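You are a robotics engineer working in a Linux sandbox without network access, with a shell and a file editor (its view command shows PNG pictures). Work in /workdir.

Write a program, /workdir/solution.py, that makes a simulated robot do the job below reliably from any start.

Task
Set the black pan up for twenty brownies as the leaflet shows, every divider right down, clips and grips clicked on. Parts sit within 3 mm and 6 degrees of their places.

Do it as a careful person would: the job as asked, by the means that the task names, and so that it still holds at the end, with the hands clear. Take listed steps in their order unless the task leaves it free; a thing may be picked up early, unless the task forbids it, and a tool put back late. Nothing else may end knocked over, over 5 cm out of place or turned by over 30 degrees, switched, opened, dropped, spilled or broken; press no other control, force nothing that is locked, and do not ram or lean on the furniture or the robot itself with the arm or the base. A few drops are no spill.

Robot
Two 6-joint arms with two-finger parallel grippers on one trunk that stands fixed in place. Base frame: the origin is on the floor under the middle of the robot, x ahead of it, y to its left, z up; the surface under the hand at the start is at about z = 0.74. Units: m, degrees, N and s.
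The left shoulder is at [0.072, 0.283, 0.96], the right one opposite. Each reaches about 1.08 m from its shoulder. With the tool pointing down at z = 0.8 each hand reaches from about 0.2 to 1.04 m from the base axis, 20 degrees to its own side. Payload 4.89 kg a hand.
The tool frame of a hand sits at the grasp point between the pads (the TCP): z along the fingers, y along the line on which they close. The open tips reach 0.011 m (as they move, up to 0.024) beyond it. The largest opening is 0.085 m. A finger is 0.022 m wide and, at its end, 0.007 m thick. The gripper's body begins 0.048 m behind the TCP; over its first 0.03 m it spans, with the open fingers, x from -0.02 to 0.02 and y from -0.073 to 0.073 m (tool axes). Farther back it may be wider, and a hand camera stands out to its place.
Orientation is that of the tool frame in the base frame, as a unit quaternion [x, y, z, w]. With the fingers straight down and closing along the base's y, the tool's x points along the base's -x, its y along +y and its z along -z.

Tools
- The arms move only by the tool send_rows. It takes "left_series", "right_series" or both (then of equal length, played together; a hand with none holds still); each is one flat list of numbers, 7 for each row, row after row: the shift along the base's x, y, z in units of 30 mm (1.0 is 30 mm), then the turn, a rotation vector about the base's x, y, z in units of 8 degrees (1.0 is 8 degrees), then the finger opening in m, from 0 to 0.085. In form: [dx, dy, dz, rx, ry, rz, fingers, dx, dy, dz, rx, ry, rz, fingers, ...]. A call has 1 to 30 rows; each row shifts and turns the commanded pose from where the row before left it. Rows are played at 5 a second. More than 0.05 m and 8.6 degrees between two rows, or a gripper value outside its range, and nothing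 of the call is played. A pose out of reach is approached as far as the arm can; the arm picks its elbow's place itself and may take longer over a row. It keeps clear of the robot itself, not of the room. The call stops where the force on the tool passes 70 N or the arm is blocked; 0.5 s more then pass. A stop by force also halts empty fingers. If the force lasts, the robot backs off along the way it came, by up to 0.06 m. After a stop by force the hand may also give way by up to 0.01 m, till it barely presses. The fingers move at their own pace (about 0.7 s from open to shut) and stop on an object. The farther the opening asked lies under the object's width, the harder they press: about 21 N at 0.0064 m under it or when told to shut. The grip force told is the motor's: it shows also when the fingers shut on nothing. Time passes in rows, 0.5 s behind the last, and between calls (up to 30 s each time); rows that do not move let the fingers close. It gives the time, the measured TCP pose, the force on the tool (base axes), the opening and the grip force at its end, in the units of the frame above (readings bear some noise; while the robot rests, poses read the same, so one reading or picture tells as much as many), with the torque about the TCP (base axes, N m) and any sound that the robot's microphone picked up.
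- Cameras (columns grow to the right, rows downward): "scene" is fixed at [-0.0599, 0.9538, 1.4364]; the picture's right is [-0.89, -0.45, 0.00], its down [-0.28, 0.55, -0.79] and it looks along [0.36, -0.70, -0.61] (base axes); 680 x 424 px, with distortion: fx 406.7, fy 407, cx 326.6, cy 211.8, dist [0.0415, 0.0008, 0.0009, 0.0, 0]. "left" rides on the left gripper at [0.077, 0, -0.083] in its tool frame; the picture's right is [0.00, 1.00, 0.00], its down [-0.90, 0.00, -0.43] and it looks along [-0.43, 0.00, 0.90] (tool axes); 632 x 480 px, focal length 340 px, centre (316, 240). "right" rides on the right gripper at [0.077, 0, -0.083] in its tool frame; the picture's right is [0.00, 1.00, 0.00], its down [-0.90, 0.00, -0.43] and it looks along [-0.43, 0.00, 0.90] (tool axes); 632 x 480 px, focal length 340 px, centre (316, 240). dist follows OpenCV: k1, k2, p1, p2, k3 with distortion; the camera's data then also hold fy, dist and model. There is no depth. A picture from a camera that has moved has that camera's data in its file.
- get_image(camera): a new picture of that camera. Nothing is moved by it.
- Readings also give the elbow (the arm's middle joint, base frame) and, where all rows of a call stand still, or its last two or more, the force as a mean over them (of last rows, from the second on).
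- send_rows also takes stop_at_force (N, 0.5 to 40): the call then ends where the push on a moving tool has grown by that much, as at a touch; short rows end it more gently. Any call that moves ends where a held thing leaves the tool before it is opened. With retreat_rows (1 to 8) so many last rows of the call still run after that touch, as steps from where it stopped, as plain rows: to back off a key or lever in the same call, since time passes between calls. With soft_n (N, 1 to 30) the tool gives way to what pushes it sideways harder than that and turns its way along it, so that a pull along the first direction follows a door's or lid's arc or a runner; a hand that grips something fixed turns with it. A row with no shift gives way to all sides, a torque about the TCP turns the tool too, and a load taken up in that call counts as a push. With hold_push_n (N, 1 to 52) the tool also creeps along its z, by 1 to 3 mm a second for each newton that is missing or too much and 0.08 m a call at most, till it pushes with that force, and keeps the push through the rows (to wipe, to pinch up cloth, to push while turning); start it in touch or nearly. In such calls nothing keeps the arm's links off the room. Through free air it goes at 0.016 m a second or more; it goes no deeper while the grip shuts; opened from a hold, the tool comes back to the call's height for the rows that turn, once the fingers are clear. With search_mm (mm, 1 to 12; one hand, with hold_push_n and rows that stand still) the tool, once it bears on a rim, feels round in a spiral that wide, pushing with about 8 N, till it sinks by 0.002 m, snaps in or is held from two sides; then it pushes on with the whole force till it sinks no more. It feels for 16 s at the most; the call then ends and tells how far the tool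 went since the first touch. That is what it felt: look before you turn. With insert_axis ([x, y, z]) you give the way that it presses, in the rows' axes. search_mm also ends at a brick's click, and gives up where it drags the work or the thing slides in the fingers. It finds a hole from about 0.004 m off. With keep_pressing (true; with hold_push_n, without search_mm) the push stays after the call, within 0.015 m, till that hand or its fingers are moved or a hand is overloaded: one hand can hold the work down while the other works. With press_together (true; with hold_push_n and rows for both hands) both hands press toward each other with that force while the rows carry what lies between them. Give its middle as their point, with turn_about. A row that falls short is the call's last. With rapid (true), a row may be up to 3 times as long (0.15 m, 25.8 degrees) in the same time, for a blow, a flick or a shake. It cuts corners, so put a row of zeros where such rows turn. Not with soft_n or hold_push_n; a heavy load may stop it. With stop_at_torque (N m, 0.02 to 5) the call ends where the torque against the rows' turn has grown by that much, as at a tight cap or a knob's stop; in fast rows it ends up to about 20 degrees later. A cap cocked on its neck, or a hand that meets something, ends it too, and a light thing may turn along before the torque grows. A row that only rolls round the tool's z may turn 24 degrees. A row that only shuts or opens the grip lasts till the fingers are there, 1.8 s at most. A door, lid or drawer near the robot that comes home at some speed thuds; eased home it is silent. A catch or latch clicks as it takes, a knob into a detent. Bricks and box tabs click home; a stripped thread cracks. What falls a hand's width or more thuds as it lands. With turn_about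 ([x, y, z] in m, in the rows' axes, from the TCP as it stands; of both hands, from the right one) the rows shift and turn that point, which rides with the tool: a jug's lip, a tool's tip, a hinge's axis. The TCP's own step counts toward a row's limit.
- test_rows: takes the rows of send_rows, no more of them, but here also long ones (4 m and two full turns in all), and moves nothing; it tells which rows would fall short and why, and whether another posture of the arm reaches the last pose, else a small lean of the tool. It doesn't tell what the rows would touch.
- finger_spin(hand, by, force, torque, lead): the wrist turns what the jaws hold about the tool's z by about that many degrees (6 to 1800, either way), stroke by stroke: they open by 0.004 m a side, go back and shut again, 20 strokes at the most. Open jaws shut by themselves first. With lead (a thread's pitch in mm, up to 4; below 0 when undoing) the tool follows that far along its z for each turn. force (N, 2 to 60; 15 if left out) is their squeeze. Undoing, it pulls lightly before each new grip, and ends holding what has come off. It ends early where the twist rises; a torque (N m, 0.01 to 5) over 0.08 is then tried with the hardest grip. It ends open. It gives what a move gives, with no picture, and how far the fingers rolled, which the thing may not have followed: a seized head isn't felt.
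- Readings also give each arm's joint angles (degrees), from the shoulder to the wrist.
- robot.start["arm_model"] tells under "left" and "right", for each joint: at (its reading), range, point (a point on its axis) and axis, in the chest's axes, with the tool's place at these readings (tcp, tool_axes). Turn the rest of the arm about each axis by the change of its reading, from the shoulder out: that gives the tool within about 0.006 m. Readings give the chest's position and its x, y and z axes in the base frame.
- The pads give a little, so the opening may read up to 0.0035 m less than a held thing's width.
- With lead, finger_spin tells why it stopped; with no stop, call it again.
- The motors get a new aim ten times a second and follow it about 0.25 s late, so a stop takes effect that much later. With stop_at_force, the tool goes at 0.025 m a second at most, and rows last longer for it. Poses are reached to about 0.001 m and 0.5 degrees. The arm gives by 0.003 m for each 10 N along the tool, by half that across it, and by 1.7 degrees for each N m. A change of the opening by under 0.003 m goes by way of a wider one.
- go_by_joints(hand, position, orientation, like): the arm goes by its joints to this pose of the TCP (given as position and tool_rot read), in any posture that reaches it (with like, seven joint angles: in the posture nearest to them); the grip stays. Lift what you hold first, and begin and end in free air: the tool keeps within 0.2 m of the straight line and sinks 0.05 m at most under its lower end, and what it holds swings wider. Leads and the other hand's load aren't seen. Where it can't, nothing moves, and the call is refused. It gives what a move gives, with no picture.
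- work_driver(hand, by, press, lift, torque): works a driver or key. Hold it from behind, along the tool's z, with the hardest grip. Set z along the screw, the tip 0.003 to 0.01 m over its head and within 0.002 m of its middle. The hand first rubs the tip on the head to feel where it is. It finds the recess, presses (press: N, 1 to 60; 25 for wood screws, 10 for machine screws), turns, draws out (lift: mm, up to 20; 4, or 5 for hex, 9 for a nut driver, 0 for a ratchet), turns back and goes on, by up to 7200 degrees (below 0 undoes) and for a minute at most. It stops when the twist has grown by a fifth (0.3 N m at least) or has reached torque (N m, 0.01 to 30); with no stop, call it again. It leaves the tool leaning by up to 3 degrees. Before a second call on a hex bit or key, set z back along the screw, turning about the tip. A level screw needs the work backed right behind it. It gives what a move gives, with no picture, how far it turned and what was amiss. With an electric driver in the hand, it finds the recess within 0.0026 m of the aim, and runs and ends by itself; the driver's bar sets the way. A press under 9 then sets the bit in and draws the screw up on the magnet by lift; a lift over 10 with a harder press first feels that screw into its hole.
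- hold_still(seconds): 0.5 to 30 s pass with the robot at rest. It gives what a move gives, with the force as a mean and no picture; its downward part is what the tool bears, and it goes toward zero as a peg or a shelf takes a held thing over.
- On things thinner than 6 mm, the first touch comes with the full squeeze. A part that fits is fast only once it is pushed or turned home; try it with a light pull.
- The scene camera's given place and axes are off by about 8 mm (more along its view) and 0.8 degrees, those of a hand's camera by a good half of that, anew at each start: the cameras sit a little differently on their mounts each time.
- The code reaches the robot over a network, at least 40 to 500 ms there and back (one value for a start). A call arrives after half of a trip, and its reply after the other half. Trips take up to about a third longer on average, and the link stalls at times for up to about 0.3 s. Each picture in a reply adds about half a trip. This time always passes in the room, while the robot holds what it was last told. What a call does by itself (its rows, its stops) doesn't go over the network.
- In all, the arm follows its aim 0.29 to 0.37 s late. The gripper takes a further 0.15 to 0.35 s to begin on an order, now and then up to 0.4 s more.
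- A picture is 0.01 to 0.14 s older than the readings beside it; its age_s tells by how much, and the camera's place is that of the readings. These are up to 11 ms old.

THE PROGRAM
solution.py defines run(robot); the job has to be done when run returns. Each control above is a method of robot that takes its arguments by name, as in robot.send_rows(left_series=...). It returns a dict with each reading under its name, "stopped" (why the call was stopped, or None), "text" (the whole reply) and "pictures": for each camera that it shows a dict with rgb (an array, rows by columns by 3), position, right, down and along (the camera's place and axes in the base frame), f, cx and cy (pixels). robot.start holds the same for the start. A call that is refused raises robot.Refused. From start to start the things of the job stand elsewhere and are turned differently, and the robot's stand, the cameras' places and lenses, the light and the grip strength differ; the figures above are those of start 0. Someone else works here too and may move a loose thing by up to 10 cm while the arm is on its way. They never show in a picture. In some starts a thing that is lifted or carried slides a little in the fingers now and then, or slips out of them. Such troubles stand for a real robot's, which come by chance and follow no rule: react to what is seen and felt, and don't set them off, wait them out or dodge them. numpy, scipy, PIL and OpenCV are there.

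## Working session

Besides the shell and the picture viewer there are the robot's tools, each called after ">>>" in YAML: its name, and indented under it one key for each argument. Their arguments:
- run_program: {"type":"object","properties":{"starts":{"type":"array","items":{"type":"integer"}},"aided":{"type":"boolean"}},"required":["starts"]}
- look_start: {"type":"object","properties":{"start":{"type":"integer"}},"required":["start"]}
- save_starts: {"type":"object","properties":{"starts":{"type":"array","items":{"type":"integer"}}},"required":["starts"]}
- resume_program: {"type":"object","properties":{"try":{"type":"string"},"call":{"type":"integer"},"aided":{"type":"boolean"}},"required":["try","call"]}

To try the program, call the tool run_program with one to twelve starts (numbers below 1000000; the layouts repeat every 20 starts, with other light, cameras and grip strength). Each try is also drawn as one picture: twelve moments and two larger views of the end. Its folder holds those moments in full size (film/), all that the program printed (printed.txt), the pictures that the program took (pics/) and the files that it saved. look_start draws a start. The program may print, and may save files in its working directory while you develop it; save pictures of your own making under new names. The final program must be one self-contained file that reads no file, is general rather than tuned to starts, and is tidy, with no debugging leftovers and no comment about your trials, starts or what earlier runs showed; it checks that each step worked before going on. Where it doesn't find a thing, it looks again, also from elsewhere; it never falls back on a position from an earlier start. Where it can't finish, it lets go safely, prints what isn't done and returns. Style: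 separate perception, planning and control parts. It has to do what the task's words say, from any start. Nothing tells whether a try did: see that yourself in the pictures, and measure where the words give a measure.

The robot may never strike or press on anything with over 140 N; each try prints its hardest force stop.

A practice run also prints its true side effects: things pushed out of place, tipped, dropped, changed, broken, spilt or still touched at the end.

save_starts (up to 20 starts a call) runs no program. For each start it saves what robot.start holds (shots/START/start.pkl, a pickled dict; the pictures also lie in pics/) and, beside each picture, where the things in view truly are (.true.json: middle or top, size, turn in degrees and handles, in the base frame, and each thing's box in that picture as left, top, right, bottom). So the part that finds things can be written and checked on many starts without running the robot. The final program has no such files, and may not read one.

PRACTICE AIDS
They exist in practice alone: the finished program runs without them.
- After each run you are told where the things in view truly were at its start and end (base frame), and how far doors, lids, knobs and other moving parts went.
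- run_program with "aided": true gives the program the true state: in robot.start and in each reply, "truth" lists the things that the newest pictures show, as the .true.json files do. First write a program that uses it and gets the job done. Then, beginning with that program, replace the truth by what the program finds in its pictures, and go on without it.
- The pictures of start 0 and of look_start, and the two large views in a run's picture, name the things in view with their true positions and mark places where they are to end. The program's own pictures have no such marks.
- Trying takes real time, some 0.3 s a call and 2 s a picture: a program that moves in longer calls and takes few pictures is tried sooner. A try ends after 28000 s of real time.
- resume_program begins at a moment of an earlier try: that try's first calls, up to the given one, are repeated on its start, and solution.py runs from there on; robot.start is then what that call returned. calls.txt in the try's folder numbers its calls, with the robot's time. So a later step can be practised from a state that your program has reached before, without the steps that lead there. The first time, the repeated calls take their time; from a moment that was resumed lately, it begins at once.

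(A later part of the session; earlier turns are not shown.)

```bash
cd /workdir; cat src/c_planning.py src/d_control.py
```

```text
# ======================================================================================
# Planning
# ======================================================================================

SIDE = {'left': 1, 'right': -1}
WRIST_TURN = 160
APPROACH = 0.04
RELEASE = 0.01
HANDS_APART = 6 * MM
MEETING_PLACE = (0.44, 0.0, 1.0)


class Seat:
    """Where a part belongs in its base.

    `lip` is how far above that it first meets its guides, `drop` how far above it the fingers may let go.
    """

    def __init__(self, shape, base, x, y, z, yaw, lip, drop=0):
        self.shape, self.base, self.lip, self.drop = shape, base, lip * MM, drop * MM
        self.frame = pose(x * MM, y * MM, z * MM, yaw)
        self.part = None

    @property
    def pose(self):
        return self.base.pose @ self.frame

    def holds(self, part):
        return distance(part.pose, self.pose) < 1.5 * MM and angle(nearest_turn(part.pose, self.pose), self.pose) < 1.5


def leaflet_steps(world):
    """The seats in the order in which the leaflet fills them."""
    return ([Seat(INSERT, world.pan, 0, 0, 7, 0, 49.2)]
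            + [Seat(LONG, world.insert, 0, y, 3, 0, 39 if y else 77, drop=5) for y in LONG_ROWS]
            + [Seat(SHORT, world.insert, x, 0, 3, 90, 40, drop=24) for x in SHORT_ROWS]
            + [Seat(CLIP, world.pan, 0, side * 96.2, 51, 0, 6) for side in (1, -1)]
            + [Seat(GRIP, world.pan, side * 152.4, 0, 48, 90, 8) for side in (1, -1)])


def holder_slots():
    return [pose(0, y * MM, 8 * MM) for y in HOLDER_ROWS]


def attitude(hand, frame):
    """The tool's lean from straight down (about x and y), the arm's bearing, and the wrist's turn from it."""
    axis = np.cross([0, 0, -1], frame[:3, 2])
    lean = axis / max(np.linalg.norm(axis), 1e-9) * np.arccos(np.clip(-frame[2, 2], -1, 1))
    yaw = heading(twist(np.r_[0, 0, 0, -lean]) @ frame @ FINGERS_DOWN)
    x, y = apply(frame, [0, 0, -0.242])[:2] - (0.06, 0.42 * SIDE[hand])
    bearing = np.degrees(np.arctan2(y, x) + SIDE[hand] * np.arcsin(min(1, 0.134 / np.hypot(x, y))))
    return np.r_[np.degrees(lean[:2]), bearing, wrap(yaw - bearing)]


def between(hand, start, goal, stride, swing=7.5):
    """Tool poses from start to goal in even steps, turning the way round that the wrist allows."""
    first, last = (attitude(hand, frame) @ [[1, 0, 0], [0, 1, 0], [0, 0, 1], [0, 0, 1]] for frame in (start, goal))
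    count = int(np.ceil(max(distance(start, goal) / stride, np.linalg.norm(last - first) / swing, 1)))
    frames = []
    for share in np.linspace(0, 1, count + 1):
        lean_x, lean_y, yaw = first + (last - first) * share
        frames.append(twist(np.radians([0, 0, 0, lean_x, lean_y, 0])) @ pose(yaw=yaw) @ FINGERS_DOWN)
        frames[-1][:3, 3] = start[:3, 3] + (goal[:3, 3] - start[:3, 3]) * share
    return frames


def strain(hand, frame):
    """How awkward a tool pose is for a hand: about 0 is easy, infinity is beyond its wrist."""
    lean_x, lean_y, _, turn = attitude(hand, frame)
    if abs(turn) > WRIST_TURN:
        return np.inf
    return (turn / WRIST_TURN) ** 2 + (np.hypot(lean_x, lean_y) / 30) ** 2 + 3 * (0.2 - SIDE[hand] * frame[1, 3])


def parking(hand):
    return pose(0.42, 0.6 * SIDE[hand], 1.05) @ FINGERS_DOWN


def viewpoint(target, yaw, slant, reach):
    """The tool pose whose camera looks at the target along the heading `yaw`, `slant` off the vertical."""
    frame = pose(yaw=yaw, pitch=CAMERA_TILT - slant) @ FINGERS_DOWN
    eye = frame @ CAMERA_IN_TOOL
    frame[:3, 3] = target - eye[:3, 2] * reach - eye[:3, 3]
    return frame


def route(world, hand, start, goal, opening, load=None):
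    """Waypoints to the goal: straight if that is free, else up, across at the lowest free height, and down."""
    fingers, carried = gripper_boxes(opening), [load.part] if load else []

    def room(frame):
        result = world.clearance(fingers, frame, *carried)
        return min(result, world.clearance(load.part.shape.boxes, frame @ load.pose, *carried)) if load else result

    def free(first, last, margin):
        return all(room(frame) > margin for frame in between(hand, first, last, 0.02, 10))

    if free(start, goal, 0.025):
        return [goal]
    for level in np.arange(min(start[2, 3], goal[2, 3]), 1.15, 0.01):
        up, over = (raised(frame, max(0, level - frame[2, 3])) for frame in (start, goal))
        if free(up, over, 0.015 if load else 0.025):
            break
    return [frame for frame, end in ((up, start), (over, goal)) if distance(frame, end) > MM] + [goal]


class Grasp:
    """A tool pose in a part's frame. `roll` is how far round the part's length it comes from the top.

    With a `fit_for_work` grasp the part can be set down upright. `grope` is how far the fingertips
    feel on for what a flat part lies on.
    """

    def __init__(self, frame, width, opening, roll, cost, grope):
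        self.frame, self.width, self.opening, self.roll, self.cost, self.grope = frame, width, opening, roll, cost, grope
        self.fit_for_work = roll == 0 and lowest(gripper_boxes(width), frame) > MM

    def holds(self, opening):
        return max(0.45 * self.width, self.width - 4 * MM) < opening < self.width + 2 * MM

    def squared(self, in_hand):
        """The pose of the part in the hand once the pads have centred it and turned it flat."""
        return twist(untwist(in_hand @ self.frame) * [1, 0, 1, 0, 1, 0]) @ inverse(self.frame)


class Load:
    """A part in a hand, with its pose in the tool frame; that is `sure` if it was taken from a known rest."""

    def __init__(self, part, grasp, in_hand):
        self.part, self.grasp, self.pose, self.sure = part, grasp, in_hand, False

    def tool_at(self, part_pose):
        return part_pose @ inverse(self.pose)


@functools.lru_cache(maxsize=None)
def grasps(shape):
    """All the ways to take hold of a shape. Only the fingertips' corners get a hold on a flat plate's edges."""
    if shape is INSERT:
        sites = [(pose(side * 117.5 * MM, 0, shape.size[2], yaw=90), 3 * MM, 38 * MM, 0, 0) for side in (1, -1)]
    else:
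        sites = []
        for roll, share in itertools.product((0, 90, 180, 270), (0, 0.2, -0.2, 0.3, -0.3, 0.4, -0.4)):
            width, height = shape.size[[2, 1] if roll % 180 else [1, 2]]
            top = pose(*shape.middle) @ pose(roll=roll) @ pose(share * shape.size[0], 0, height / 2)
            sites.append((top, width, height, roll, 12 * abs(share)))
    deepest = {INSERT: 25 * MM, SHORT: 17.5 * MM}.get(shape, 20 * MM)
    leans = (0, 15, -15, 30, -30) + ((60, -60) if shape in BLOCKS else ())
    result = []
    for (top, width, height, roll, cost), lean, flip, (spare, tight) in itertools.product(
            sites, leans, (0, 180), ((18 * MM, 0), (7 * MM, 2))):
        flat = height < 5 * MM
        depth = min(deepest, height - (0 if flat else 3 * MM) - 11 * MM * abs(np.sin(np.radians(lean))))
        if not flat or abs(lean) == 30:
            frame = top @ pose(z=-depth, yaw=flip, pitch=lean) @ FINGERS_DOWN @ pose(z=-tip_reach(width))
            result.append(Grasp(frame, width, width + spare, roll, cost + tight + abs(lean) / 60, 3.5 * MM * flat))
    return result


def fingers_fit(world, part, tool, grasp, opening):
    """Whether the hand has room at the tool pose and on its way there."""
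    return all(world.clearance(gripper_boxes(width), tool @ pose(z=-back - grasp.grope), part) > -0.5 * MM
               for width, back in ((grasp.width, 0), (opening, 0), (opening, APPROACH / 2), (opening, APPROACH)))


def cheapest_first(choices):
    """Sorts (cost, ...) tuples, leaving out the impossible ones."""
    return sorted((choice for choice in choices if np.isfinite(choice[0])), key=lambda choice: choice[0])


def pick_choices(world, part):
    """(cost, hand, grasp) for each way in which the part can be taken where it lies."""
    choices = []
    for grasp in grasps(part.shape):
        tool = part.pose @ grasp.frame
        if tool[2, 2] < -0.45 and fingers_fit(world, part, tool, grasp, grasp.opening):
            choices += [(grasp.cost + strain(hand, tool), hand, grasp) for hand in HANDS]
    return cheapest_first(choices)


def seat_choices(world, hand, load, tool, seat):
    """(cost, turn) for each way round in which a part, so held, can go into its seat."""
    choices, opening = [], load.grasp.width + RELEASE
    for turn in (np.eye(4), HALF_TURN):
        there = load.tool_at(seat.pose @ turn)
        if fingers_fit(world, load.part, raised(there, seat.drop), load.grasp, opening):
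            choices.append((strain(hand, there) + angle(tool, there) / 180, turn))
    return cheapest_first(choices)


def rest_choices(world, hand, load, tool):
    """(cost, pose) for the free places on the table where a held part can be put down."""
    shape, choices = load.part.shape, []
    for x, y, yaw in itertools.product(np.arange(0.28, 0.7, 0.035), np.arange(-0.36, 0.72, 0.035), range(0, 360, 45)):
        frame = pose(x, y, 0, yaw, roll=-load.grasp.roll)
        frame = raised(frame, TABLE_Z - lowest(shape.boxes, frame))
        choices.append((strain(hand, load.tool_at(frame)) + 8 * distance(tool, load.tool_at(frame)), frame))
    return ((cost, frame) for cost, frame in cheapest_first(choices)
            if world.on_worktop(shape, frame) and world.room(shape.boxes, frame, load.part) > 0.02
            and world.room(gripper_boxes(load.grasp.opening), load.tool_at(frame), load.part) > 0.01)


@functools.lru_cache(maxsize=None)
def second_grasps(shape, grasp):
    """The best few grasps, fit for work, that leave room for a hand that already holds the part."""
    def apart(second):
        return all(gap(gripper_boxes(grasp.opening), grasp.frame @ pose(z=-ours),
                       gripper_boxes(second.opening), second.frame @ pose(z=-theirs)) > HANDS_APART
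                   for ours, theirs in ((0, 0), (APPROACH, 0), (0, APPROACH)))

    roomy = [second for second in grasps(shape) if second.fit_for_work and second.opening > second.width + RELEASE]
    return list(itertools.islice(filter(apart, sorted(roomy, key=lambda second: second.cost)), 8))


def handover_choices(hand, other_hand, shape, grasp):
    """(cost, pose of the part, grasp) with which the other hand can take a part over, both hands from above."""
    choices = []
    for second in second_grasps(shape, grasp):
        leftward = (apply(grasp.frame, [0, 0, -0.2]) - apply(second.frame, [0, 0, -0.2])) * SIDE[hand]
        forward = np.cross(leftward, -grasp.frame[:3, 2] - second.frame[:3, 2])
        if np.linalg.norm(forward) > 0.05:
            axes = np.array([forward, leftward, np.cross(forward, leftward)])
            held = pose(*-shape.middle)
            held[:3] = axes / np.linalg.norm(axes, axis=1, keepdims=True) @ held[:3]
            for yaw in (0, 35, -35):
                frame = pose(*MEETING_PLACE, yaw) @ held
                effort = strain(hand, frame @ grasp.frame) + strain(other_hand, frame @ second.frame)
                choices.append((2 * second.cost + effort + abs(yaw) / 50, frame, second))
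    return cheapest_first(choices)


def tipped(home, shape, end, offset, pitch, roll):
    """A pose off `home` in which one lower corner, at the end +1 or -1, is the lowest point.

    offset: that corner's shift toward its end, toward its side, and up.
    """
    corner = pose(end * shape.high[0], shape.high[1])
    return home @ pose(end * offset[0], *offset[1:]) @ corner @ pose(pitch=end * pitch, roll=-roll) @ inverse(corner)


# ======================================================================================
# Control
# ======================================================================================

WIDE_OPEN = 0.085


class Setback(Exception):
    """A step didn't work; the job looks again and retries."""


class Arm:
    """One arm with its gripper and camera. `readings` is shared with the other arm."""

    def __init__(self, robot, hand, readings, world):
        self.robot, self.hand, self.readings, self.world = robot, hand, readings, world
        self.camera, self.other, self.load = Camera(), None, None
        self.asked = min(WIDE_OPEN, self.opening)
        self.sounds, self.dropped = '', False

    @property
    def pose(self):
        frame = pose(*self.readings[self.hand + '_position'])
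        frame[:3, :3] = Rotation.from_quat(self.readings[self.hand + '_tool_rot']).as_matrix()
        return frame

    @property
    def opening(self):
        return self.readings[self.hand + '_opening']

    def _rows(self, frames):
        return [[*(after[:3, 3] - before[:3, 3]) / 0.03, *np.degrees(untwist(after @ inverse(before))[3:]) / 8, self.asked]
                for before, after in zip(frames, frames[1:])]

    def _series(self, rows):
        return {self.hand + '_series': [float(value) for row in rows for value in row]}

    def _send(self, rows, **options):
        """Plays the rows and tells whether they were stopped."""
        stopped = None
        while rows and not stopped:
            reply = self.robot.send_rows(**self._series(rows[:30]), **options)
            self.readings.update(reply)
            self.sounds += str(reply.get('heard') or '')
            stopped, rows = reply['stopped'], rows[30:]
        self.dropped = 'left the tool' in (stopped or '')
        self._track_load()
        return bool(stopped)

    def _track_load(self):
        if self.load:
            part = self.load.part
            self.world.put(part, self.pose @ self.load.pose)
            if self.dropped or not self.load.grasp.holds(min(self.opening, self.load.grasp.width)):
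                self.load, part.lost = None, True
                raise Setback(f'the {part.shape.name} slipped out of the fingers')

    def check_load(self):
        """Makes sure that the part is still in the fingers."""
        self._send(self._rows([self.pose] * 2))

    def reaches(self, *goals):
        """Whether the tool can pass through these poses, one after the other."""
        stops = [self.pose, *goals]
        rows = [row for start, goal in zip(stops, stops[1:]) for row in self._rows(between(self.hand, start, goal, 0.4, 70))]
        try:
            return 'fall short' not in self.robot.test_rows(**self._series(rows))['text']
        except self.robot.Refused:
            return False

    def move(self, goal, stride=0.03, still=0):
        """Goes straight to the goal through free air."""
        if self._send(self._rows(between(self.hand, self.pose, goal, stride) + [goal] * still)) and self.dropped:
            self._send(self._rows(between(self.hand, self.pose, goal, stride) + [goal] * still))
        if distance(self.pose, goal) > 0.012 or angle(self.pose, goal) > 4:
            raise Setback(f'the {self.hand} hand fell short of its goal')

    def travel(self, goal, still=0):
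        """Goes to the goal round whatever is in the way."""
        *way, _ = route(self.world, self.hand, self.pose, goal, max(self.asked, self.opening), self.load)
        for frame in way:
            self.move(frame, 0.025 if self.load else 0.035)
        self.move(goal, 0.025 if self.load else 0.035, still)

    def settle(self, goal):
        """Closes in on a near goal till the readings agree with it."""
        for _ in range(3):
            if distance(self.pose, goal) < 0.8 * MM and angle(self.pose, goal) < 0.3:
                return
            self._send(self._rows(between(self.hand, self.pose, goal, 5 * MM, 1.5) + [goal]), soft_n=30)

    def feel(self, goal, force, stride=4 * MM, give=30):
        """Goes slowly toward the goal, giving way sideways above `give`. Tells whether a touch stopped it."""
        return self._send(self._rows(between(self.hand, self.pose, goal, stride, 1.5)), stop_at_force=force, soft_n=give)

    def grip(self, opening):
        self.asked = float(opening)
        self._send(self._rows([self.pose] * 2))

    def grasp(self, part, grasp):
        """Goes to a part and shuts the fingers on it. Gives it as a load; None if they didn't get it."""
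        tool = part.pose @ grasp.frame
        self.asked = grasp.opening
        self.travel(tool @ pose(z=-APPROACH))
        self.settle(tool @ pose(z=-APPROACH + 5 * MM))
        if grasp.grope:
            self.feel(tool @ pose(z=-2 * grasp.grope), 5)
            self.feel(tool @ pose(z=grasp.grope), 3, stride=MM)
        else:
            self.feel(tool, 5)
        if distance(self.pose, tool) > 3 * MM + grasp.grope:
            return None
        tool = self.pose
        self.grip(grasp.width - 7 * MM if grasp.grope else 0)
        if not grasp.holds(self.opening):
            return None
        load = Load(part, grasp, grasp.squared(inverse(tool) @ part.pose))
        self.world.put(part, self.pose @ load.pose)
        return load

    def withdraw(self, opening, length=APPROACH):
        """Opens the fingers and draws them back."""
        self.grip(opening)
        self.move(self.pose @ pose(z=-length), 0.015)

    def let_go(self):
        load, self.load = self.load, None
        self.withdraw(load.grasp.width + RELEASE)

    def park(self):
        if distance(self.pose, parking(self.hand)) > 0.02:
            self.travel(parking(self.hand))

    def alone(self):
        """This arm, with the other one out of its way."""
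        self.other.park()
        return self

    def look(self):
        reply = self.robot.get_image(camera=self.hand)
        self.readings.update(reply)
        return View(self.camera, reply['pictures'][self.hand], self.pose[:3, 3], self.opening,
                    (self.other.pose, gripper_boxes(self.other.opening)))
```

```bash
cd /workdir; cat src/e_job.py
```

```text
# ======================================================================================
# The job
# ======================================================================================

ATTEMPTS = 7
TABLE_MIDDLE, TABLE_RADIUS = (0.48, 0.17), 0.55
OVERVIEWS = ((('left', 0.47, 0.5, 0), ('right', 0.45, -0.04, 0)),
             (('right', 0.45, -0.3, 0), ('right', 0.5, 0.1, 80), ('left', 0.45, 0.25, -80), ('left', 0.55, 0.68, 0)))
ALL_ROUND = ((-130, 30, 0.34), (-70, 30, 0.34), (0, 0, 0.4), (0, 35, 0.34), (70, 30, 0.34), (130, 30, 0.34))
TRIES = np.array([(0, 0), (0, 1.3), (0, -1.3), (1.5, 0), (-1.5, 0)]) * MM
HOVER = 14 * MM


class Lookout:
    """Takes the pictures and keeps the world's poses up to date."""

    def __init__(self, world, arms, seats):
        self.world, self.arms, self.seats = world, arms, seats

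    def free_arm(self, place):
        """An arm with nothing in its hand, on the place's side if possible, with the other one parked."""
        return min(self.arms.values(), key=lambda arm: (arm.load is not None, SIDE[arm.hand] * (0.05 - place[1]))).alone()

    def aim(self, arm, target, yaws, slant, reach):
        """Turns the camera on the target along the first heading that the arm can take; tells whether it could."""
        for extra, yaw in itertools.product((0, 0.07), yaws):
            tool = viewpoint(target, yaw, slant, reach + extra)
            if (np.isfinite(strain(arm.hand, tool)) and self.world.clearance(gripper_boxes(WIDE_OPEN), tool) > 0.03
                    and arm.reaches(tool)):
                arm.asked = arm.asked if arm.load else WIDE_OPEN
                arm.travel(tool, still=2)
                return True
        return False

    def look_round(self, arm, target, directions):
        """Views of the target from those of the (heading, slant, distance) that the arm can take."""
        return [arm.look() for yaw, slant, reach in directions if self.aim(arm, target, [yaw], slant, reach)]

    def overview(self, spots):
        return [view for hand, x, y, yaw in spots
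                for view in self.look_round(self.arms[hand].alone(), np.array([x, y, TABLE_Z]), [(yaw, 0, 0.48)])]

    def correct(self, views, thing):
        """Corrects the pose of a thing that stands on the table or in its base; tells whether it shows there."""
        result = best_fit(views, thing.shape, thing.pose, IN_ITS_BASE if thing.on else STANDING, self.world.others(thing))
        if result.holds():
            self.world.put(thing, result.pose)
        return result.holds()

    def refit(self, views, thing):
        if not self.correct(views, thing):
            self.lose(thing)

    def confirm(self, views, thing):
        """Makes sure that whatever the views show of a thing is where it should be."""
        result = fit(views, thing.shape, thing.pose, BARELY, self.world.others(thing), reaches=(4, 3, 2))
        if result.count >= 25 and result.support < 0.35:
            self.lose(thing)

    def lose(self, thing):
        thing.lost, thing.on = True, None
        raise Setback(f'the {thing.shape.name} is not where it was')

    def spot(self, views, thing, centre, radius, fallen=False):
        """Searches the views for a thing that stands on the table, or has fallen; tells whether it shows."""
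        if fallen:
            seats = [seat.pose for seat in self.seats if seat.shape is thing.shape and seat.base.known]
            frame = any_pose(views, self.world, thing, centre, radius, seats)
        else:
            frame = standing_pose(views, self.world, thing, centre, radius)
        if frame is not None:
            self.world.put(thing, frame if thing.pose is None else nearest_turn(frame, thing.pose))
        return frame is not None

    def find_near(self, thing, turn):
        """Looks for a thing from all round its last place; `turn` varies the viewpoints."""
        place, fallen = np.r_[thing.middle[:2], TABLE_Z + 0.025], thing.shape not in (PAN, HOLDER)
        views = self.look_round(self.free_arm(place), place, [(yaw + turn, *rest) for yaw, *rest in ALL_ROUND])
        for base in (self.world.pan, self.world.holder):
            if base.known and np.linalg.norm(base.middle - place) < 0.22:
                self.correct(views, base)
        return any(self.spot(views, thing, place, radius, fallen) for radius in (0.12, 0.22))

    def find(self, thing):
        """Looks for a lost thing, first round its last place and then all over the table."""
        thing.searches += 1
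        turn = wrap(23 * (thing.searches - 1), 60)
        if thing.pose is not None and self.find_near(thing, turn):
            return
        views = []
        for spots in OVERVIEWS:
            views += self.overview(spots)
            if self.spot(views, thing, TABLE_MIDDLE, TABLE_RADIUS, thing.shape not in (PAN, HOLDER)):
                thing.lost = True
                if self.find_near(thing, turn + 15):
                    return
        raise Setback(f'the {thing.shape.name} is nowhere to be seen')

    def calibrate(self):
        """Finds the pan and fits both cameras' mounts to views of it from all sides. Gives all the views."""
        overviews = []
        for spots in OVERVIEWS:
            overviews += self.overview(spots)
            for _, rough in search(overviews, PAN, standing_poses(overviews, PAN, TABLE_MIDDLE, 0.3), number=3)[:1]:
                across = wrap(heading(rough.pose) - 90, 180)
                directions = [(across - 90, 0, 0.27), (across, 25, 0.36), (across + 90, 0, 0.27), (across + 90, 30, 0.36)]
                views = [view for hand in ('right', 'left')
                         for view in self.look_round(self.arms[hand].alone(), apply(rough.pose, PAN.middle), directions)]
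                result = fit(views + overviews, PAN, rough.pose, reaches=(14, 10, 6, 4, 3, 2, 2), calibrate=True)
                if result.holds(0.75):
                    self.world.put(self.world.pan, result.pose)
                    return overviews, views
                for arm in self.arms.values():
                    arm.camera.mount = np.eye(4)
        raise Setback('the pan is nowhere to be seen')

    def survey(self):
        """Finds everything that the job needs, and the leaflet that it has to keep clear of."""
        world = self.world
        overviews, close_views = self.calibrate()
        frame = leaflet_pose(overviews[1:2] + close_views[1::2])
        if frame is not None:
            world.put(world.leaflet, frame)
        for thing in world.things:
            if thing.lost and thing.shape in (HOLDER, INSERT, *BLOCKS):
                if not self.spot(overviews, thing, TABLE_MIDDLE, TABLE_RADIUS):
                    self.find(thing)
        self.read_holder()
        world.note_worktop()

    def read_holder(self):
        """Notes which slots hold the brass dividers and which the steel ones."""
        world, holder = self.world, self.world.holder
        across = wrap(heading(holder.pose) - 90, 180)
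        views = self.look_round(self.free_arm(holder.middle), holder.middle, [(across, 20, 0.33), (across + 90, 0, 0.33)])
        self.refit(views, holder)
        slots = sorted((holder.pose @ slot for slot in holder_slots()), key=lambda slot: brassiness(views, slot))
        for divider, slot in zip([thing for thing in world.things if thing.shape in DIVIDERS], slots):
            world.put(divider, slot)
            divider.on = holder
        self.refit(views, holder)

    def review_pan(self, arm):
        """Measures the pan and the insert in it from above, and gives the views."""
        pan, insert = self.world.pan, self.world.insert
        across = wrap(heading(pan.pose) - 90, 180)
        if not self.aim(arm, pan.middle, [across, across + 90, across - 90], 5, 0.3):
            raise Setback('the pan cannot be seen from above')
        views = [arm.look()]
        self.refit(views, pan)
        if insert.on is pan:
            self.correct(views, insert)
        return views

    def inspect(self, arm):
        """Shows a held divider to the other hand's camera, to learn how it sits in the fingers."""
        load, world = arm.load, self.world
        shown = [pose(*MEETING_PLACE, yaw) @ pose(*-load.part.shape.middle) for yaw in (0, 180)]
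        shown = min(shown, key=lambda frame: strain(arm.hand, load.tool_at(frame)))
        arm.alone().travel(load.tool_at(shown), still=2)
        facing = 90 * SIDE[arm.hand]
        views = self.look_round(arm.other, load.part.middle, [(facing - 22, 50, 0.3), (facing + 22, 50, 0.3)])
        arm.alone().check_load()
        result = best_fit(views, load.part.shape, load.part.pose, IN_THE_FINGERS, world.others(load.part))
        if result.holds(0.5):
            load.pose = load.grasp.squared(inverse(arm.pose) @ result.pose)


class Job:
    def __init__(self, robot):
        self.world, readings = World(), dict(robot.start)
        left, right = (Arm(robot, hand, readings, self.world) for hand in HANDS)
        left.other, right.other = right, left
        self.arms = {'left': left, 'right': right}
        self.seats = leaflet_steps(self.world)
        self.lookout = Lookout(self.world, self.arms, self.seats)

    @property
    def loaded_arm(self):
        return next((arm for arm in self.arms.values() if arm.load), None)

    # Taking ----------------------------------------------------------------------------

    def choose(self, seat):
        """The free part for a seat: one that has strayed goes first, else the nearest."""
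        taken = [other.part for other in self.seats]
        free = [thing for thing in self.world.things if thing.shape is seat.shape and thing not in taken]
        return min(free, key=lambda thing: (thing.on is not None, distance(thing.pose, seat.pose)))

    def way_in(self, arm, load, seat, *via):
        """The way round in which the arm can bring its load into the seat; None if it cannot."""
        for _, turn in seat_choices(self.world, arm.hand, load, via[-1] if via else arm.pose, seat):
            there = load.tool_at(seat.pose @ turn)
            if arm.alone().reaches(*via, raised(there, 0.1), there):
                return turn
        return None

    def fetch(self, part, seat=None):
        """Gets a part into a hand with a grasp that is fit for work, and for the seat if one is given."""
        choices = pick_choices(self.world, part)

        def way_there(grasp):
            tool = part.pose @ grasp.frame
            return raised(tool, 0.08), tool, raised(tool, 0.08)

        for _, hand, grasp in [choice for choice in choices if choice[2].fit_for_work][:30]:
            arm, load = self.arms[hand], Load(part, grasp, inverse(grasp.frame))
            if self.way_in(arm, load, seat, *way_there(grasp)) is not None if seat else arm.alone().reaches(*way_there(grasp)):
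                self.pick(arm, part, grasp)
                return arm
        relays = [(cost + more, self.arms[hand], grasp, frame, second) for cost, hand, grasp in choices[:60]
                  for more, frame, second in handover_choices(hand, self.arms[hand].other.hand, part.shape, grasp)[:2]]
        for _, arm, grasp, frame, second in cheapest_first(relays)[:30]:
            if arm.alone().reaches(*way_there(grasp), frame @ grasp.frame) and arm.other.reaches(frame @ second.frame):
                self.pick(arm, part, grasp)
                self.hand_over(arm, frame, second)
                return arm.other
        self.lookout.lose(part)

    def pick(self, arm, part, grasp):
        lookout, witness = self.lookout, part.on or part
        at_rest = witness.shape not in DIVIDERS and standing(witness.pose)
        yaw = heading(part.pose @ grasp.frame @ FINGERS_DOWN)
        if at_rest and lookout.aim(arm, witness.middle, [yaw, 0, yaw + 180], 10, 0.19 if witness.shape in BLOCKS else 0.33):
            lookout.refit([arm.look()], witness)
        try:
            load = arm.grasp(part, grasp)
            if load is None:
                lookout.lose(part)
            if at_rest:
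                lookout.confirm([arm.look()], witness)
        except Setback:
            arm.withdraw(grasp.opening)
            raise
        load.sure, part.on, arm.load = at_rest, None, load
        arm.feel(raised(arm.pose, 0.02), 15)

    def hand_over(self, giver, frame, grasp):
        """Holds the part out at a pose, where the other hand takes it with the grasp."""
        taker, part = giver.other, giver.load.part
        giver.travel(giver.load.tool_at(frame))
        taker.asked = grasp.opening
        taker.travel(part.pose @ grasp.frame @ pose(z=-0.12))
        load = taker.grasp(part, grasp)
        if load is None:
            taker.withdraw(grasp.opening, 0.12)
            giver.check_load()
            raise Setback(f'the {part.shape.name} could not be handed over')
        opening, giver.load, taker.load = giver.load.grasp.opening, None, load
        giver.withdraw(opening, 0.12)

    def put_down(self, arm):
        """Sets whatever the arm holds on a free place on the table."""
        load = arm.load
        for _, frame in itertools.islice(rest_choices(self.world, arm.hand, load, arm.pose), 30):
            tool = load.tool_at(frame)
            if arm.alone().reaches(raised(tool, 0.1), tool):
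                arm.travel(raised(tool, HOVER))
                arm.feel(raised(tool, -8 * MM), 4 if load.part.shape is INSERT else 3, stride=2 * MM)
                arm.let_go()
                self.world.put(load.part, frame)
                load.part.lost = load.part.shape in DIVIDERS
                return
        raise Setback(f'there is no place to put the {load.part.shape.name} down')

    # Seating ---------------------------------------------------------------------------

    def height_left(self, arm, home):
        return (inverse(home) @ arm.pose @ arm.load.pose)[2, 3]

    def lean_in(self, arm, seat, home):
        """Dips one end in, the insert's by a corner, feels for the wall at that end, levels the part and lowers it."""
        load, shape = arm.load, seat.shape
        end = -1 if load.grasp.frame[0, 3] > 0 else 1
        roll, aside = (3, 2.5 * MM) if shape is INSERT else (0, 0)
        dipped, short = seat.lip - 5 * MM, (2 if load.sure else 3.5) * MM

        def tool(offset, pitch=5, roll=0):
            return load.tool_at(tipped(home, shape, end, offset, pitch, roll))

        arm.settle(tool((-short, -aside, seat.lip + HOVER), roll=roll))
        if arm.feel(tool((-short, -aside, dipped), roll=roll), 2, stride=2 * MM):
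            return False
        if aside:
            arm.feel(tool((-short, 0.8 * aside, dipped), roll=roll), 3, stride=1.5 * MM)
            if arm.feel(tool((-short, 0.8 * aside, dipped)), 2, stride=2 * MM):
                return False
        arm.feel(tool((6 * MM, 0, dipped)), 2.2, stride=0.6 * MM)
        corner = apply(inverse(home) @ arm.pose @ load.pose, [end * shape.high[0], 0, 0])
        shift = end * corner[0] - shape.high[0] + 0.2 * MM
        if arm.feel(tool((shift, 0, dipped), pitch=0), 3, stride=2 * MM):
            return False
        arm.feel(tool((shift, 0, -4 * MM), pitch=0), 4, give=2)
        return self.height_left(arm, home) < 13 * MM

    def slot_in(self, arm, seat, home):
        """Lowers a short divider till the fingers stand on the long ones; it drops the rest when let go."""
        arm.settle(arm.load.tool_at(raised(home, seat.lip + HOVER)))
        arm.feel(arm.load.tool_at(raised(home, 14 * MM)), 4, give=2)
        return self.height_left(arm, home) < 28 * MM

    def click_on(self, arm, seat, home):
        """Presses a clip or a grip on till it snaps; where no snap is heard, a light pull tells."""
        arm.settle(arm.load.tool_at(raised(home, seat.lip + HOVER)))
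        arm.sounds = ''
        arm.feel(arm.load.tool_at(raised(home, -8 * MM)), 9, stride=2 * MM, give=2)
        if 'snap' in arm.sounds:
            return True
        arm.feel(raised(arm.pose, 2 * MM), 15)
        return arm.feel(raised(arm.pose, 8 * MM), 4, stride=MM)

    def press_down(self, arm, seat):
        """Presses on a part with the shut fingers; tells whether it is right down."""
        tool = nearest_turn(seat.pose @ pose(z=seat.shape.size[2] + tip_reach(0)) @ FINGERS_DOWN, arm.pose)
        if not np.isfinite(strain(arm.hand, tool)):
            tool = tool @ HALF_TURN
        if distance(arm.pose, tool) > 2 * APPROACH or angle(arm.pose, tool) > 5 or np.linalg.norm((arm.pose - tool)[:2, 3]) > 4 * MM:
            arm.travel(raised(tool, APPROACH / 2))
        arm.grip(0)
        arm.feel(raised(tool, -4 * MM), 6 if seat.shape in DIVIDERS else 9, give=2)
        height = arm.pose[2, 3] - tool[2, 3]
        arm.move(raised(arm.pose, APPROACH))
        return abs(height) < 2.2 * MM

    def place(self, arm, seat):
        load, turn = arm.load, self.way_in(arm, arm.load, seat)
        if turn is None:
            self.put_down(arm)
            raise Setback(f'the {seat.shape.name} cannot be put in as it is held')
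        home = seat.pose @ turn
        method = {INSERT: self.lean_in, LONG: self.lean_in, SHORT: self.slot_in}.get(seat.shape, self.click_on)
        arm.travel(load.tool_at(raised(home, seat.lip + HOVER + 4 * MM)), still=2)
        self.lookout.confirm([arm.look()], self.world.pan)
        for offset in TRIES:
            if method(arm, seat, home @ pose(*offset)):
                arm.let_go()
                self.world.put(load.part, home)
                return
            arm.feel(raised(arm.pose, max(0, seat.lip + HOVER - self.height_left(arm, home))), 8)
        raise Setback(f'the {seat.shape.name} does not go in')

    def fill(self, seat):
        """Brings a part into its seat and makes sure of it."""
        arm = self.loaded_arm
        part = arm.load.part if arm else self.choose(seat)
        fell_in = arm is None and seat.holds(part)
        if fell_in:
            arm = self.lookout.free_arm(part.middle)
        else:
            if arm is None and part.shape not in DIVIDERS and not standing(part.pose):
                self.put_down(self.fetch(part))
            arm = arm or self.fetch(part, seat)
            if not arm.load.sure:
                self.remeasure(arm)
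            self.place(arm, seat)
        if (part.shape in DIVIDERS or fell_in and part.shape in BLOCKS) and not self.press_down(arm, seat):
            self.lookout.lose(part)
        part.on = seat.base
        views = self.lookout.review_pan(arm)
        self.lookout.confirm(views, part)
        seat.part = part

    # Recovering ------------------------------------------------------------------------

    def remeasure(self, arm):
        """Learns how a part sits in the hand: a divider is inspected, anything else is put down and taken afresh."""
        if arm.load.part.shape in DIVIDERS:
            self.lookout.inspect(arm)
        else:
            name = arm.load.part.shape.name
            self.put_down(arm)
            raise Setback(f'the {name} has to be taken afresh')

    def recover(self):
        """After a setback: finds what is lost and measures the pan again."""
        for thing in self.world.things:
            if thing.lost and thing is not self.world.leaflet:
                self.lookout.find(thing)
        if self.loaded_arm:
            self.loaded_arm.load.sure = False
        self.lookout.review_pan(self.lookout.free_arm(self.world.pan.middle))

    def attempt(self, step, *arguments, recover=None):
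        """Runs a step till it works, or gives up; tells which."""
        for count in range(ATTEMPTS):
            try:
                if count and recover:
                    recover()
                step(*arguments)
                return True
            except Setback as setback:
                print('Setback:', setback)
        return False

    def check_all(self):
        """Looks at the finished pan; a part that doesn't show in its seat is seen to again."""
        views = self.lookout.review_pan(self.lookout.free_arm(self.world.pan.middle))
        for seat in self.seats:
            try:
                if seat.part is None:
                    self.fill(seat)
                else:
                    self.lookout.confirm(views, seat.part)
            except Setback:
                seat.part = None
                raise

    def leave(self):
        """Frees the hands and takes them clear of the work."""
        if self.loaded_arm:
            self.put_down(self.loaded_arm)
        for arm in self.arms.values():
            arm.park()

    def run(self):
        done = (self.attempt(self.lookout.survey)
                and all(self.attempt(self.fill, seat, recover=self.recover) for seat in self.seats)
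                and self.attempt(self.check_all, recover=self.recover))
        self.attempt(self.leave)
        missing = [seat.shape.name for seat in self.seats if seat.part is None]
        print('The pan is set up.' if done else 'Not done: ' + (', '.join(missing) or 'the last check'))


def run(robot):
    Job(robot).run()
```

```bash
cd /workdir; cat dev/debug.py; cat dev/lv.py; cat dev/ed.py; free -m
```

```text
# ---- development harness (not part of the program) ----
import pickle as _pk, traceback as _tb, time as _time
np.set_printoptions(precision=1, suppress=True, linewidth=220)
_LOG = open('log.txt', 'w'); _N = [0]; _J = [None]; _TRUTH = {}
def log(*a):
    print('%6.1f' % _J[0].arms['left'].readings['t'], *a, file=_LOG); _LOG.flush()
def _e(T):
    u = untwist(T); return np.r_[u[:3] * 1000, np.degrees(u[3:])]
_KEY = {'pan': 'baking pan', 'insert': 'insert', 'holder': 'holder'}
def _true(thing):
    L = [t for t in _J[0].arms['left'].readings.get('truth') or [] if _KEY.get(thing.shape.name, thing.shape.name) in t['name']]
    if not L or thing.pose is None: return ''
    t = min(L, key=lambda t: np.linalg.norm(t['centre'] - thing.middle))
    return 'err %s yaw %.1f tilt %.1f/%s' % ((thing.middle - t['centre']) * 1000, wrap(heading(thing.pose) - t['yaw'], 90), tilt(thing.pose), t['tilt'])
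_look = Arm.look
def look(self):
    get = self.robot.get_image; keep = {}
    reply = get(camera=self.hand); self.readings.update(reply); p = reply['pictures'][self.hand]
    other = (self.other.pose, gripper_boxes(self.other.opening))
    v = View(self.camera, p, self.pose[:3, 3], self.opening, other)
    _N[0] += 1; v.n = _N[0]
    ok, png = cv2.imencode('.png', p['rgb'][..., ::-1]); open('%03d.png' % _N[0], 'wb').write(png.tobytes())
    _pk.dump(dict(pic={k: x for k, x in p.items() if k != 'rgb'}, hand=self.hand, tcp=self.pose[:3, 3], opening=self.opening, other=other, truth=reply.get('truth'),
                  mount=self.camera.mount, white=self.camera.white, t=self.readings['t'],
                  world=[(t.shape.name, t.pose, t.lost, self.world.things.index(t.on) if t.on else None) for t in self.world.things]), open('%03d.pkl' % _N[0], 'wb'))
    log('   pic', _N[0], self.hand)
    return v
Arm.look = look
def _wrap(cls, name, before=None, after=None):
    f = getattr(cls, name)
    def g(self, *a, **k):
        s = before(self, *a, **k) if before else None
        try: r = f(self, *a, **k)
        except Setback as e:
            if not getattr(e, 'seen', 0): log('SETBACK in', name, e); e.seen = 1
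            raise
        if after: after(self, s, r, *a, **k)
        return r
    setattr(cls, name, g)
_FITS = []
_fit0 = fit
def fit(*a, **k):
    r = _fit0(*a, **k); _FITS.append(r); return r
def _sup(): return ' '.join('%.2f/%d' % (f.support, f.count) for f in sorted(_FITS, key=lambda f: -f.support)[:2])
def _clear(self, *a, **k): _FITS.clear()
def _b_refit(self, views, thing, *a, **k): _FITS.clear(); return thing.pose.copy()
_wrap(Lookout, 'correct', _b_refit, lambda self, s, r, views, thing, *a, **k: log('  correct', thing.shape.name, r, _sup(), _e(inverse(s) @ thing.pose), _true(thing)))
_wrap(Lookout, 'confirm', _clear, lambda self, s, r, views, thing: log('  confirm', thing.shape.name, _sup(), _true(thing)))
_wrap(Lookout, 'spot', lambda self, *a, **k: (_FITS.clear(), _time.time())[1], lambda self, s, r, views, thing, *a, **k: log('  spot', thing.shape.name, r, _sup(), _true(thing), '%.0fs' % (_time.time() - s), 'pics', [v.n for v in views], 'index', self.world.things.index(thing), a[1:], thing.pose is not None and thing.middle * 1000))
_wrap(Lookout, 'lose', lambda self, thing: log('  lose', thing.shape.name, _sup(), _true(thing)))
_wrap(Lookout, 'find', lambda self, thing: log(' find', thing.shape.name))
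_wrap(Lookout, 'inspect', lambda self, arm: (_FITS.clear(), arm.load.pose.copy())[1], lambda self, s, r, arm: (self.world.put(arm.load.part, arm.pose @ arm.load.pose), log('  inspect', _sup(), _e(inverse(s) @ arm.load.pose), _true(arm.load.part))))
_wrap(Job, 'fill', lambda self, seat: log('== fill', seat.shape.name, seat.frame[:3, 3] * 1000))
_wrap(Job, 'check_all', lambda self: log('== check'))
_wrap(Job, 'put_down', lambda self, arm: (log(' put_down', arm.hand), arm.load.part)[1], lambda self, s, r, arm: log('  down at', s.middle * 1000))
_wrap(Job, 'hand_over', lambda self, arm, frame, g: log(' hand_over', attitude(arm.hand, arm.load.tool_at(frame)), attitude(arm.other.hand, frame @ g.frame), 'at', g.frame[:3, 3] * 1000))
_wrap(Job, 'pick', lambda self, arm, part, g, *a, **k: log(' pick', arm.hand, part.shape.name, part.middle * 1000, 'roll', g.roll, 'at', g.frame[:3, 3] * 1000, 'open %.0f' % (g.opening * 1000), 'att', attitude(arm.hand, part.pose @ g.frame)))
_wrap(Arm, 'grasp', None, lambda self, s, r, part, g: log('  held', r is not None, self.opening, self.readings[self.hand + '_finger_force'], r and _e(r.pose @ g.frame), self.readings[self.hand + '_wrist_force']))
for _m in ('lean_in', 'slot_in', 'click_on'):
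    _wrap(Job, _m, None, lambda self, s, r, arm, seat, home, *a, _m=_m: log(' ', _m, r, _e(inverse(home) @ arm.pose @ arm.load.pose), arm.sounds[-60:]))
_wrap(Job, 'press_down', None, lambda self, s, r, arm, home, *a: log('  press', r))
_pc = pick_choices
def pick_choices(world, part):
    t = _time.time(); r = _pc(world, part); log('  choices', len(r), sum(c[2].fit_for_work for c in r), '%.1fs' % (_time.time() - t)); return r
_wrap(Arm, 'feel', None, lambda self, s, r, goal, force, *a, **k: log('    feel', force, r, _e(inverse(goal) @ self.pose), self.readings[self.hand + '_wrist_force'], self.readings[self.hand + '_ft_torque']))
_wrap(Arm, 'settle', lambda self, goal: self.readings['t'], lambda self, s, r, goal: log('    settle %.1fs' % (self.readings['t'] - s), _e(inverse(goal) @ self.pose)))
_wrap(Arm, 'move', None, None)
_send0 = Arm._send
def _send(self, rows, **k):
    r = _send0(self, rows, **k)
    if r and 'stop_at_force' not in k: log('    STOPPED', self.hand, self.readings['stopped'])
    return r
Arm._send = _send
_wrap(Arm, 'reaches', None, lambda self, s, r, *g: r or log('    no reach', self.hand, g[-1][:3, 3] * 1000, attitude(self.hand, g[-1])))
def run(robot):
    _J[0] = job = Job(robot)
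    try: job.run() if 'experiment' not in globals() else experiment(job, robot)
    except Exception: print(_tb.format_exc()[-900:]); log(_tb.format_exc())
# load views saved by the harness
import pickle,glob,time,sys,os
for f in ('a_geometry','b_perception','c_planning'): exec(open('/workdir/src/%s.py'%f).read())
np.set_printoptions(precision=2,suppress=True,linewidth=200)
SH={s.name:s for s in globals().values() if isinstance(s,Shape)}
def lv(d,n,cams=None):
    d=d if d.startswith('/') else '/workdir/runs/'+d
    p=pickle.load(open('%s/%03d.pkl'%(d,n),'rb')); rgb=cv2.imread('%s/%03d.png'%(d,n))[...,::-1]
    cam=(cams or {}).get(p['hand'])
    if cam is None:
        cam=Camera(); cam.mount,cam.white=p['mount'],p['white']
        if cams is not None: cams[p['hand']]=cam
    v=View(cam,dict(p['pic'],rgb=rgb),p['tcp'],p['opening'],p['other']); v.raw=rgb; v.truth=p['truth']; v.hand=p['hand']; v.name='%s/%d'%(d.split('/')[-1],n)
    w=World()
    for t,(name,fr,lost,on) in zip(w.things,p['world']): t.pose,t.lost,t.on=fr,lost,(None if on is None else w.things[on])
    v.world=w; return v
def draw(v,items,z=1,gam=0.8,others=()):
    im=cv2.resize((255*(v.raw[...,::-1]/255.)**gam).astype(np.uint8),None,fx=z,fy=z,interpolation=cv2.INTER_CUBIC)
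    for shape,T in items:
        _,px,n=contour(v,shape,T,others)
        for q in px: cv2.circle(im,tuple(((q+0.5)*z*16-8).astype(int)),10,(255,0,255),-1,cv2.LINE_AA,4)
    im=im[::-1,::-1].copy(); cv2.putText(im,v.name,(200,14),0,0.5,(255,0,0),1); return im
def sheet(ims,cols,name='/workdir/dev/v.png'):
    H=max(i.shape[0] for i in ims); W=max(i.shape[1] for i in ims)
    ims=[cv2.copyMakeBorder(i,0,H-i.shape[0]+2,0,W-i.shape[1]+2,0) for i in ims]
    while len(ims)%cols: ims.append(ims[0]*0)
    cv2.imwrite(name,np.vstack([np.hstack(ims[i:i+cols]) for i in range(0,len(ims),cols)]))
def true(v,name): return [t for t in v.truth if name in t['name']]
def sub(f,a,b,n=1):
    s=open(f).read(); assert s.count(a)>=1,(f,a); open(f,'w').write(s.replace(a,b,n))
def cut(f,a,b,new):
    s=open(f).read(); i=s.index(a); j=s.index(b,i) if b else len(s); open(f,'w').write(s[:i]+new+s[j:])
g,p,c,d,e=['/workdir/src/%s.py'%n for n in ('a_geometry','b_perception','c_planning','d_control','e_job')]
               total        used        free      shared  buff/cache   available
Mem:            3984         338        3345          13         528        3645
Swap:              0           0           0
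```

```bash
cd /workdir/runs; ls 021_start1 | head -50; cat 021_start1/printed.txt; tail -20 021_start1/log.txt | cut -c1-220; tail -5 021_start1/calls.txt | cut -c1-200
```

```text
001.pkl
001.png
002.pkl
002.png
003.pkl
003.png
004.pkl
004.png
005.pkl
005.png
006.pkl
006.png
007.pkl
007.png
008.pkl
008.png
009.pkl
009.png
010.pkl
010.png
011.pkl
011.png
012.pkl
012.png
calls.txt
film
film.png
log.txt
pics
printed.txt
solution.py
   6.0    pic 1 left
  12.6    pic 2 right
  21.6    pic 3 right
  25.6    pic 4 right
  29.5    pic 5 right
  31.9    pic 6 right
  40.8    pic 7 left
  44.7    pic 8 left
  48.7    pic 9 left
  51.0    pic 10 left
  51.0   spot holder True 0.82/109 0.82/109 err [ 0.7  0.6 -0. ] yaw 0.3 tilt 0.0/0 24s pics [1, 2] index 1 (0.55,) [ 502.7 -154.4  751. ]
  51.0   spot insert True 0.90/256 0.90/256 err [ 1.2 -0.  -0. ] yaw 0.7 tilt 0.0/0 50s pics [1, 2] index 2 (0.55,) [489.2 582.  780. ]
  51.0   spot rim clip True 1.00/182 1.00/182 err [ 0.3 -0.7 -0. ] yaw 0.2 tilt 0.0/0 11s pics [1, 2] index 10 (0.55,) [271.3 244.3 748. ]
  51.0   spot handle grip True 1.00/124 1.00/124 err [ 0.3 -0.2 -0. ] yaw 0.2 tilt 0.0/0 13s pics [1, 2] index 11 (0.55,) [253.3   8.8 749. ]
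  51.0   spot rim clip True 0.97/184 0.97/184 err [-0.  -1.3  0. ] yaw 0.6 tilt 0.0/0 7s pics [1, 2] index 12 (0.55,) [224.  105.7 748. ]
  51.0   spot handle grip True 0.98/185 0.98/185 err [-0.  -0.7 -0. ] yaw 0.2 tilt 0.0/0 8s pics [1, 2] index 13 (0.55,) [286.  323.3 749. ]
  88.8    pic 11 right
  92.8    pic 12 right
36 88.8 s send_rows
37 88.9 s get_image
38 89.1 s test_rows
39 92.8 s send_rows
40 92.9 s get_image
```

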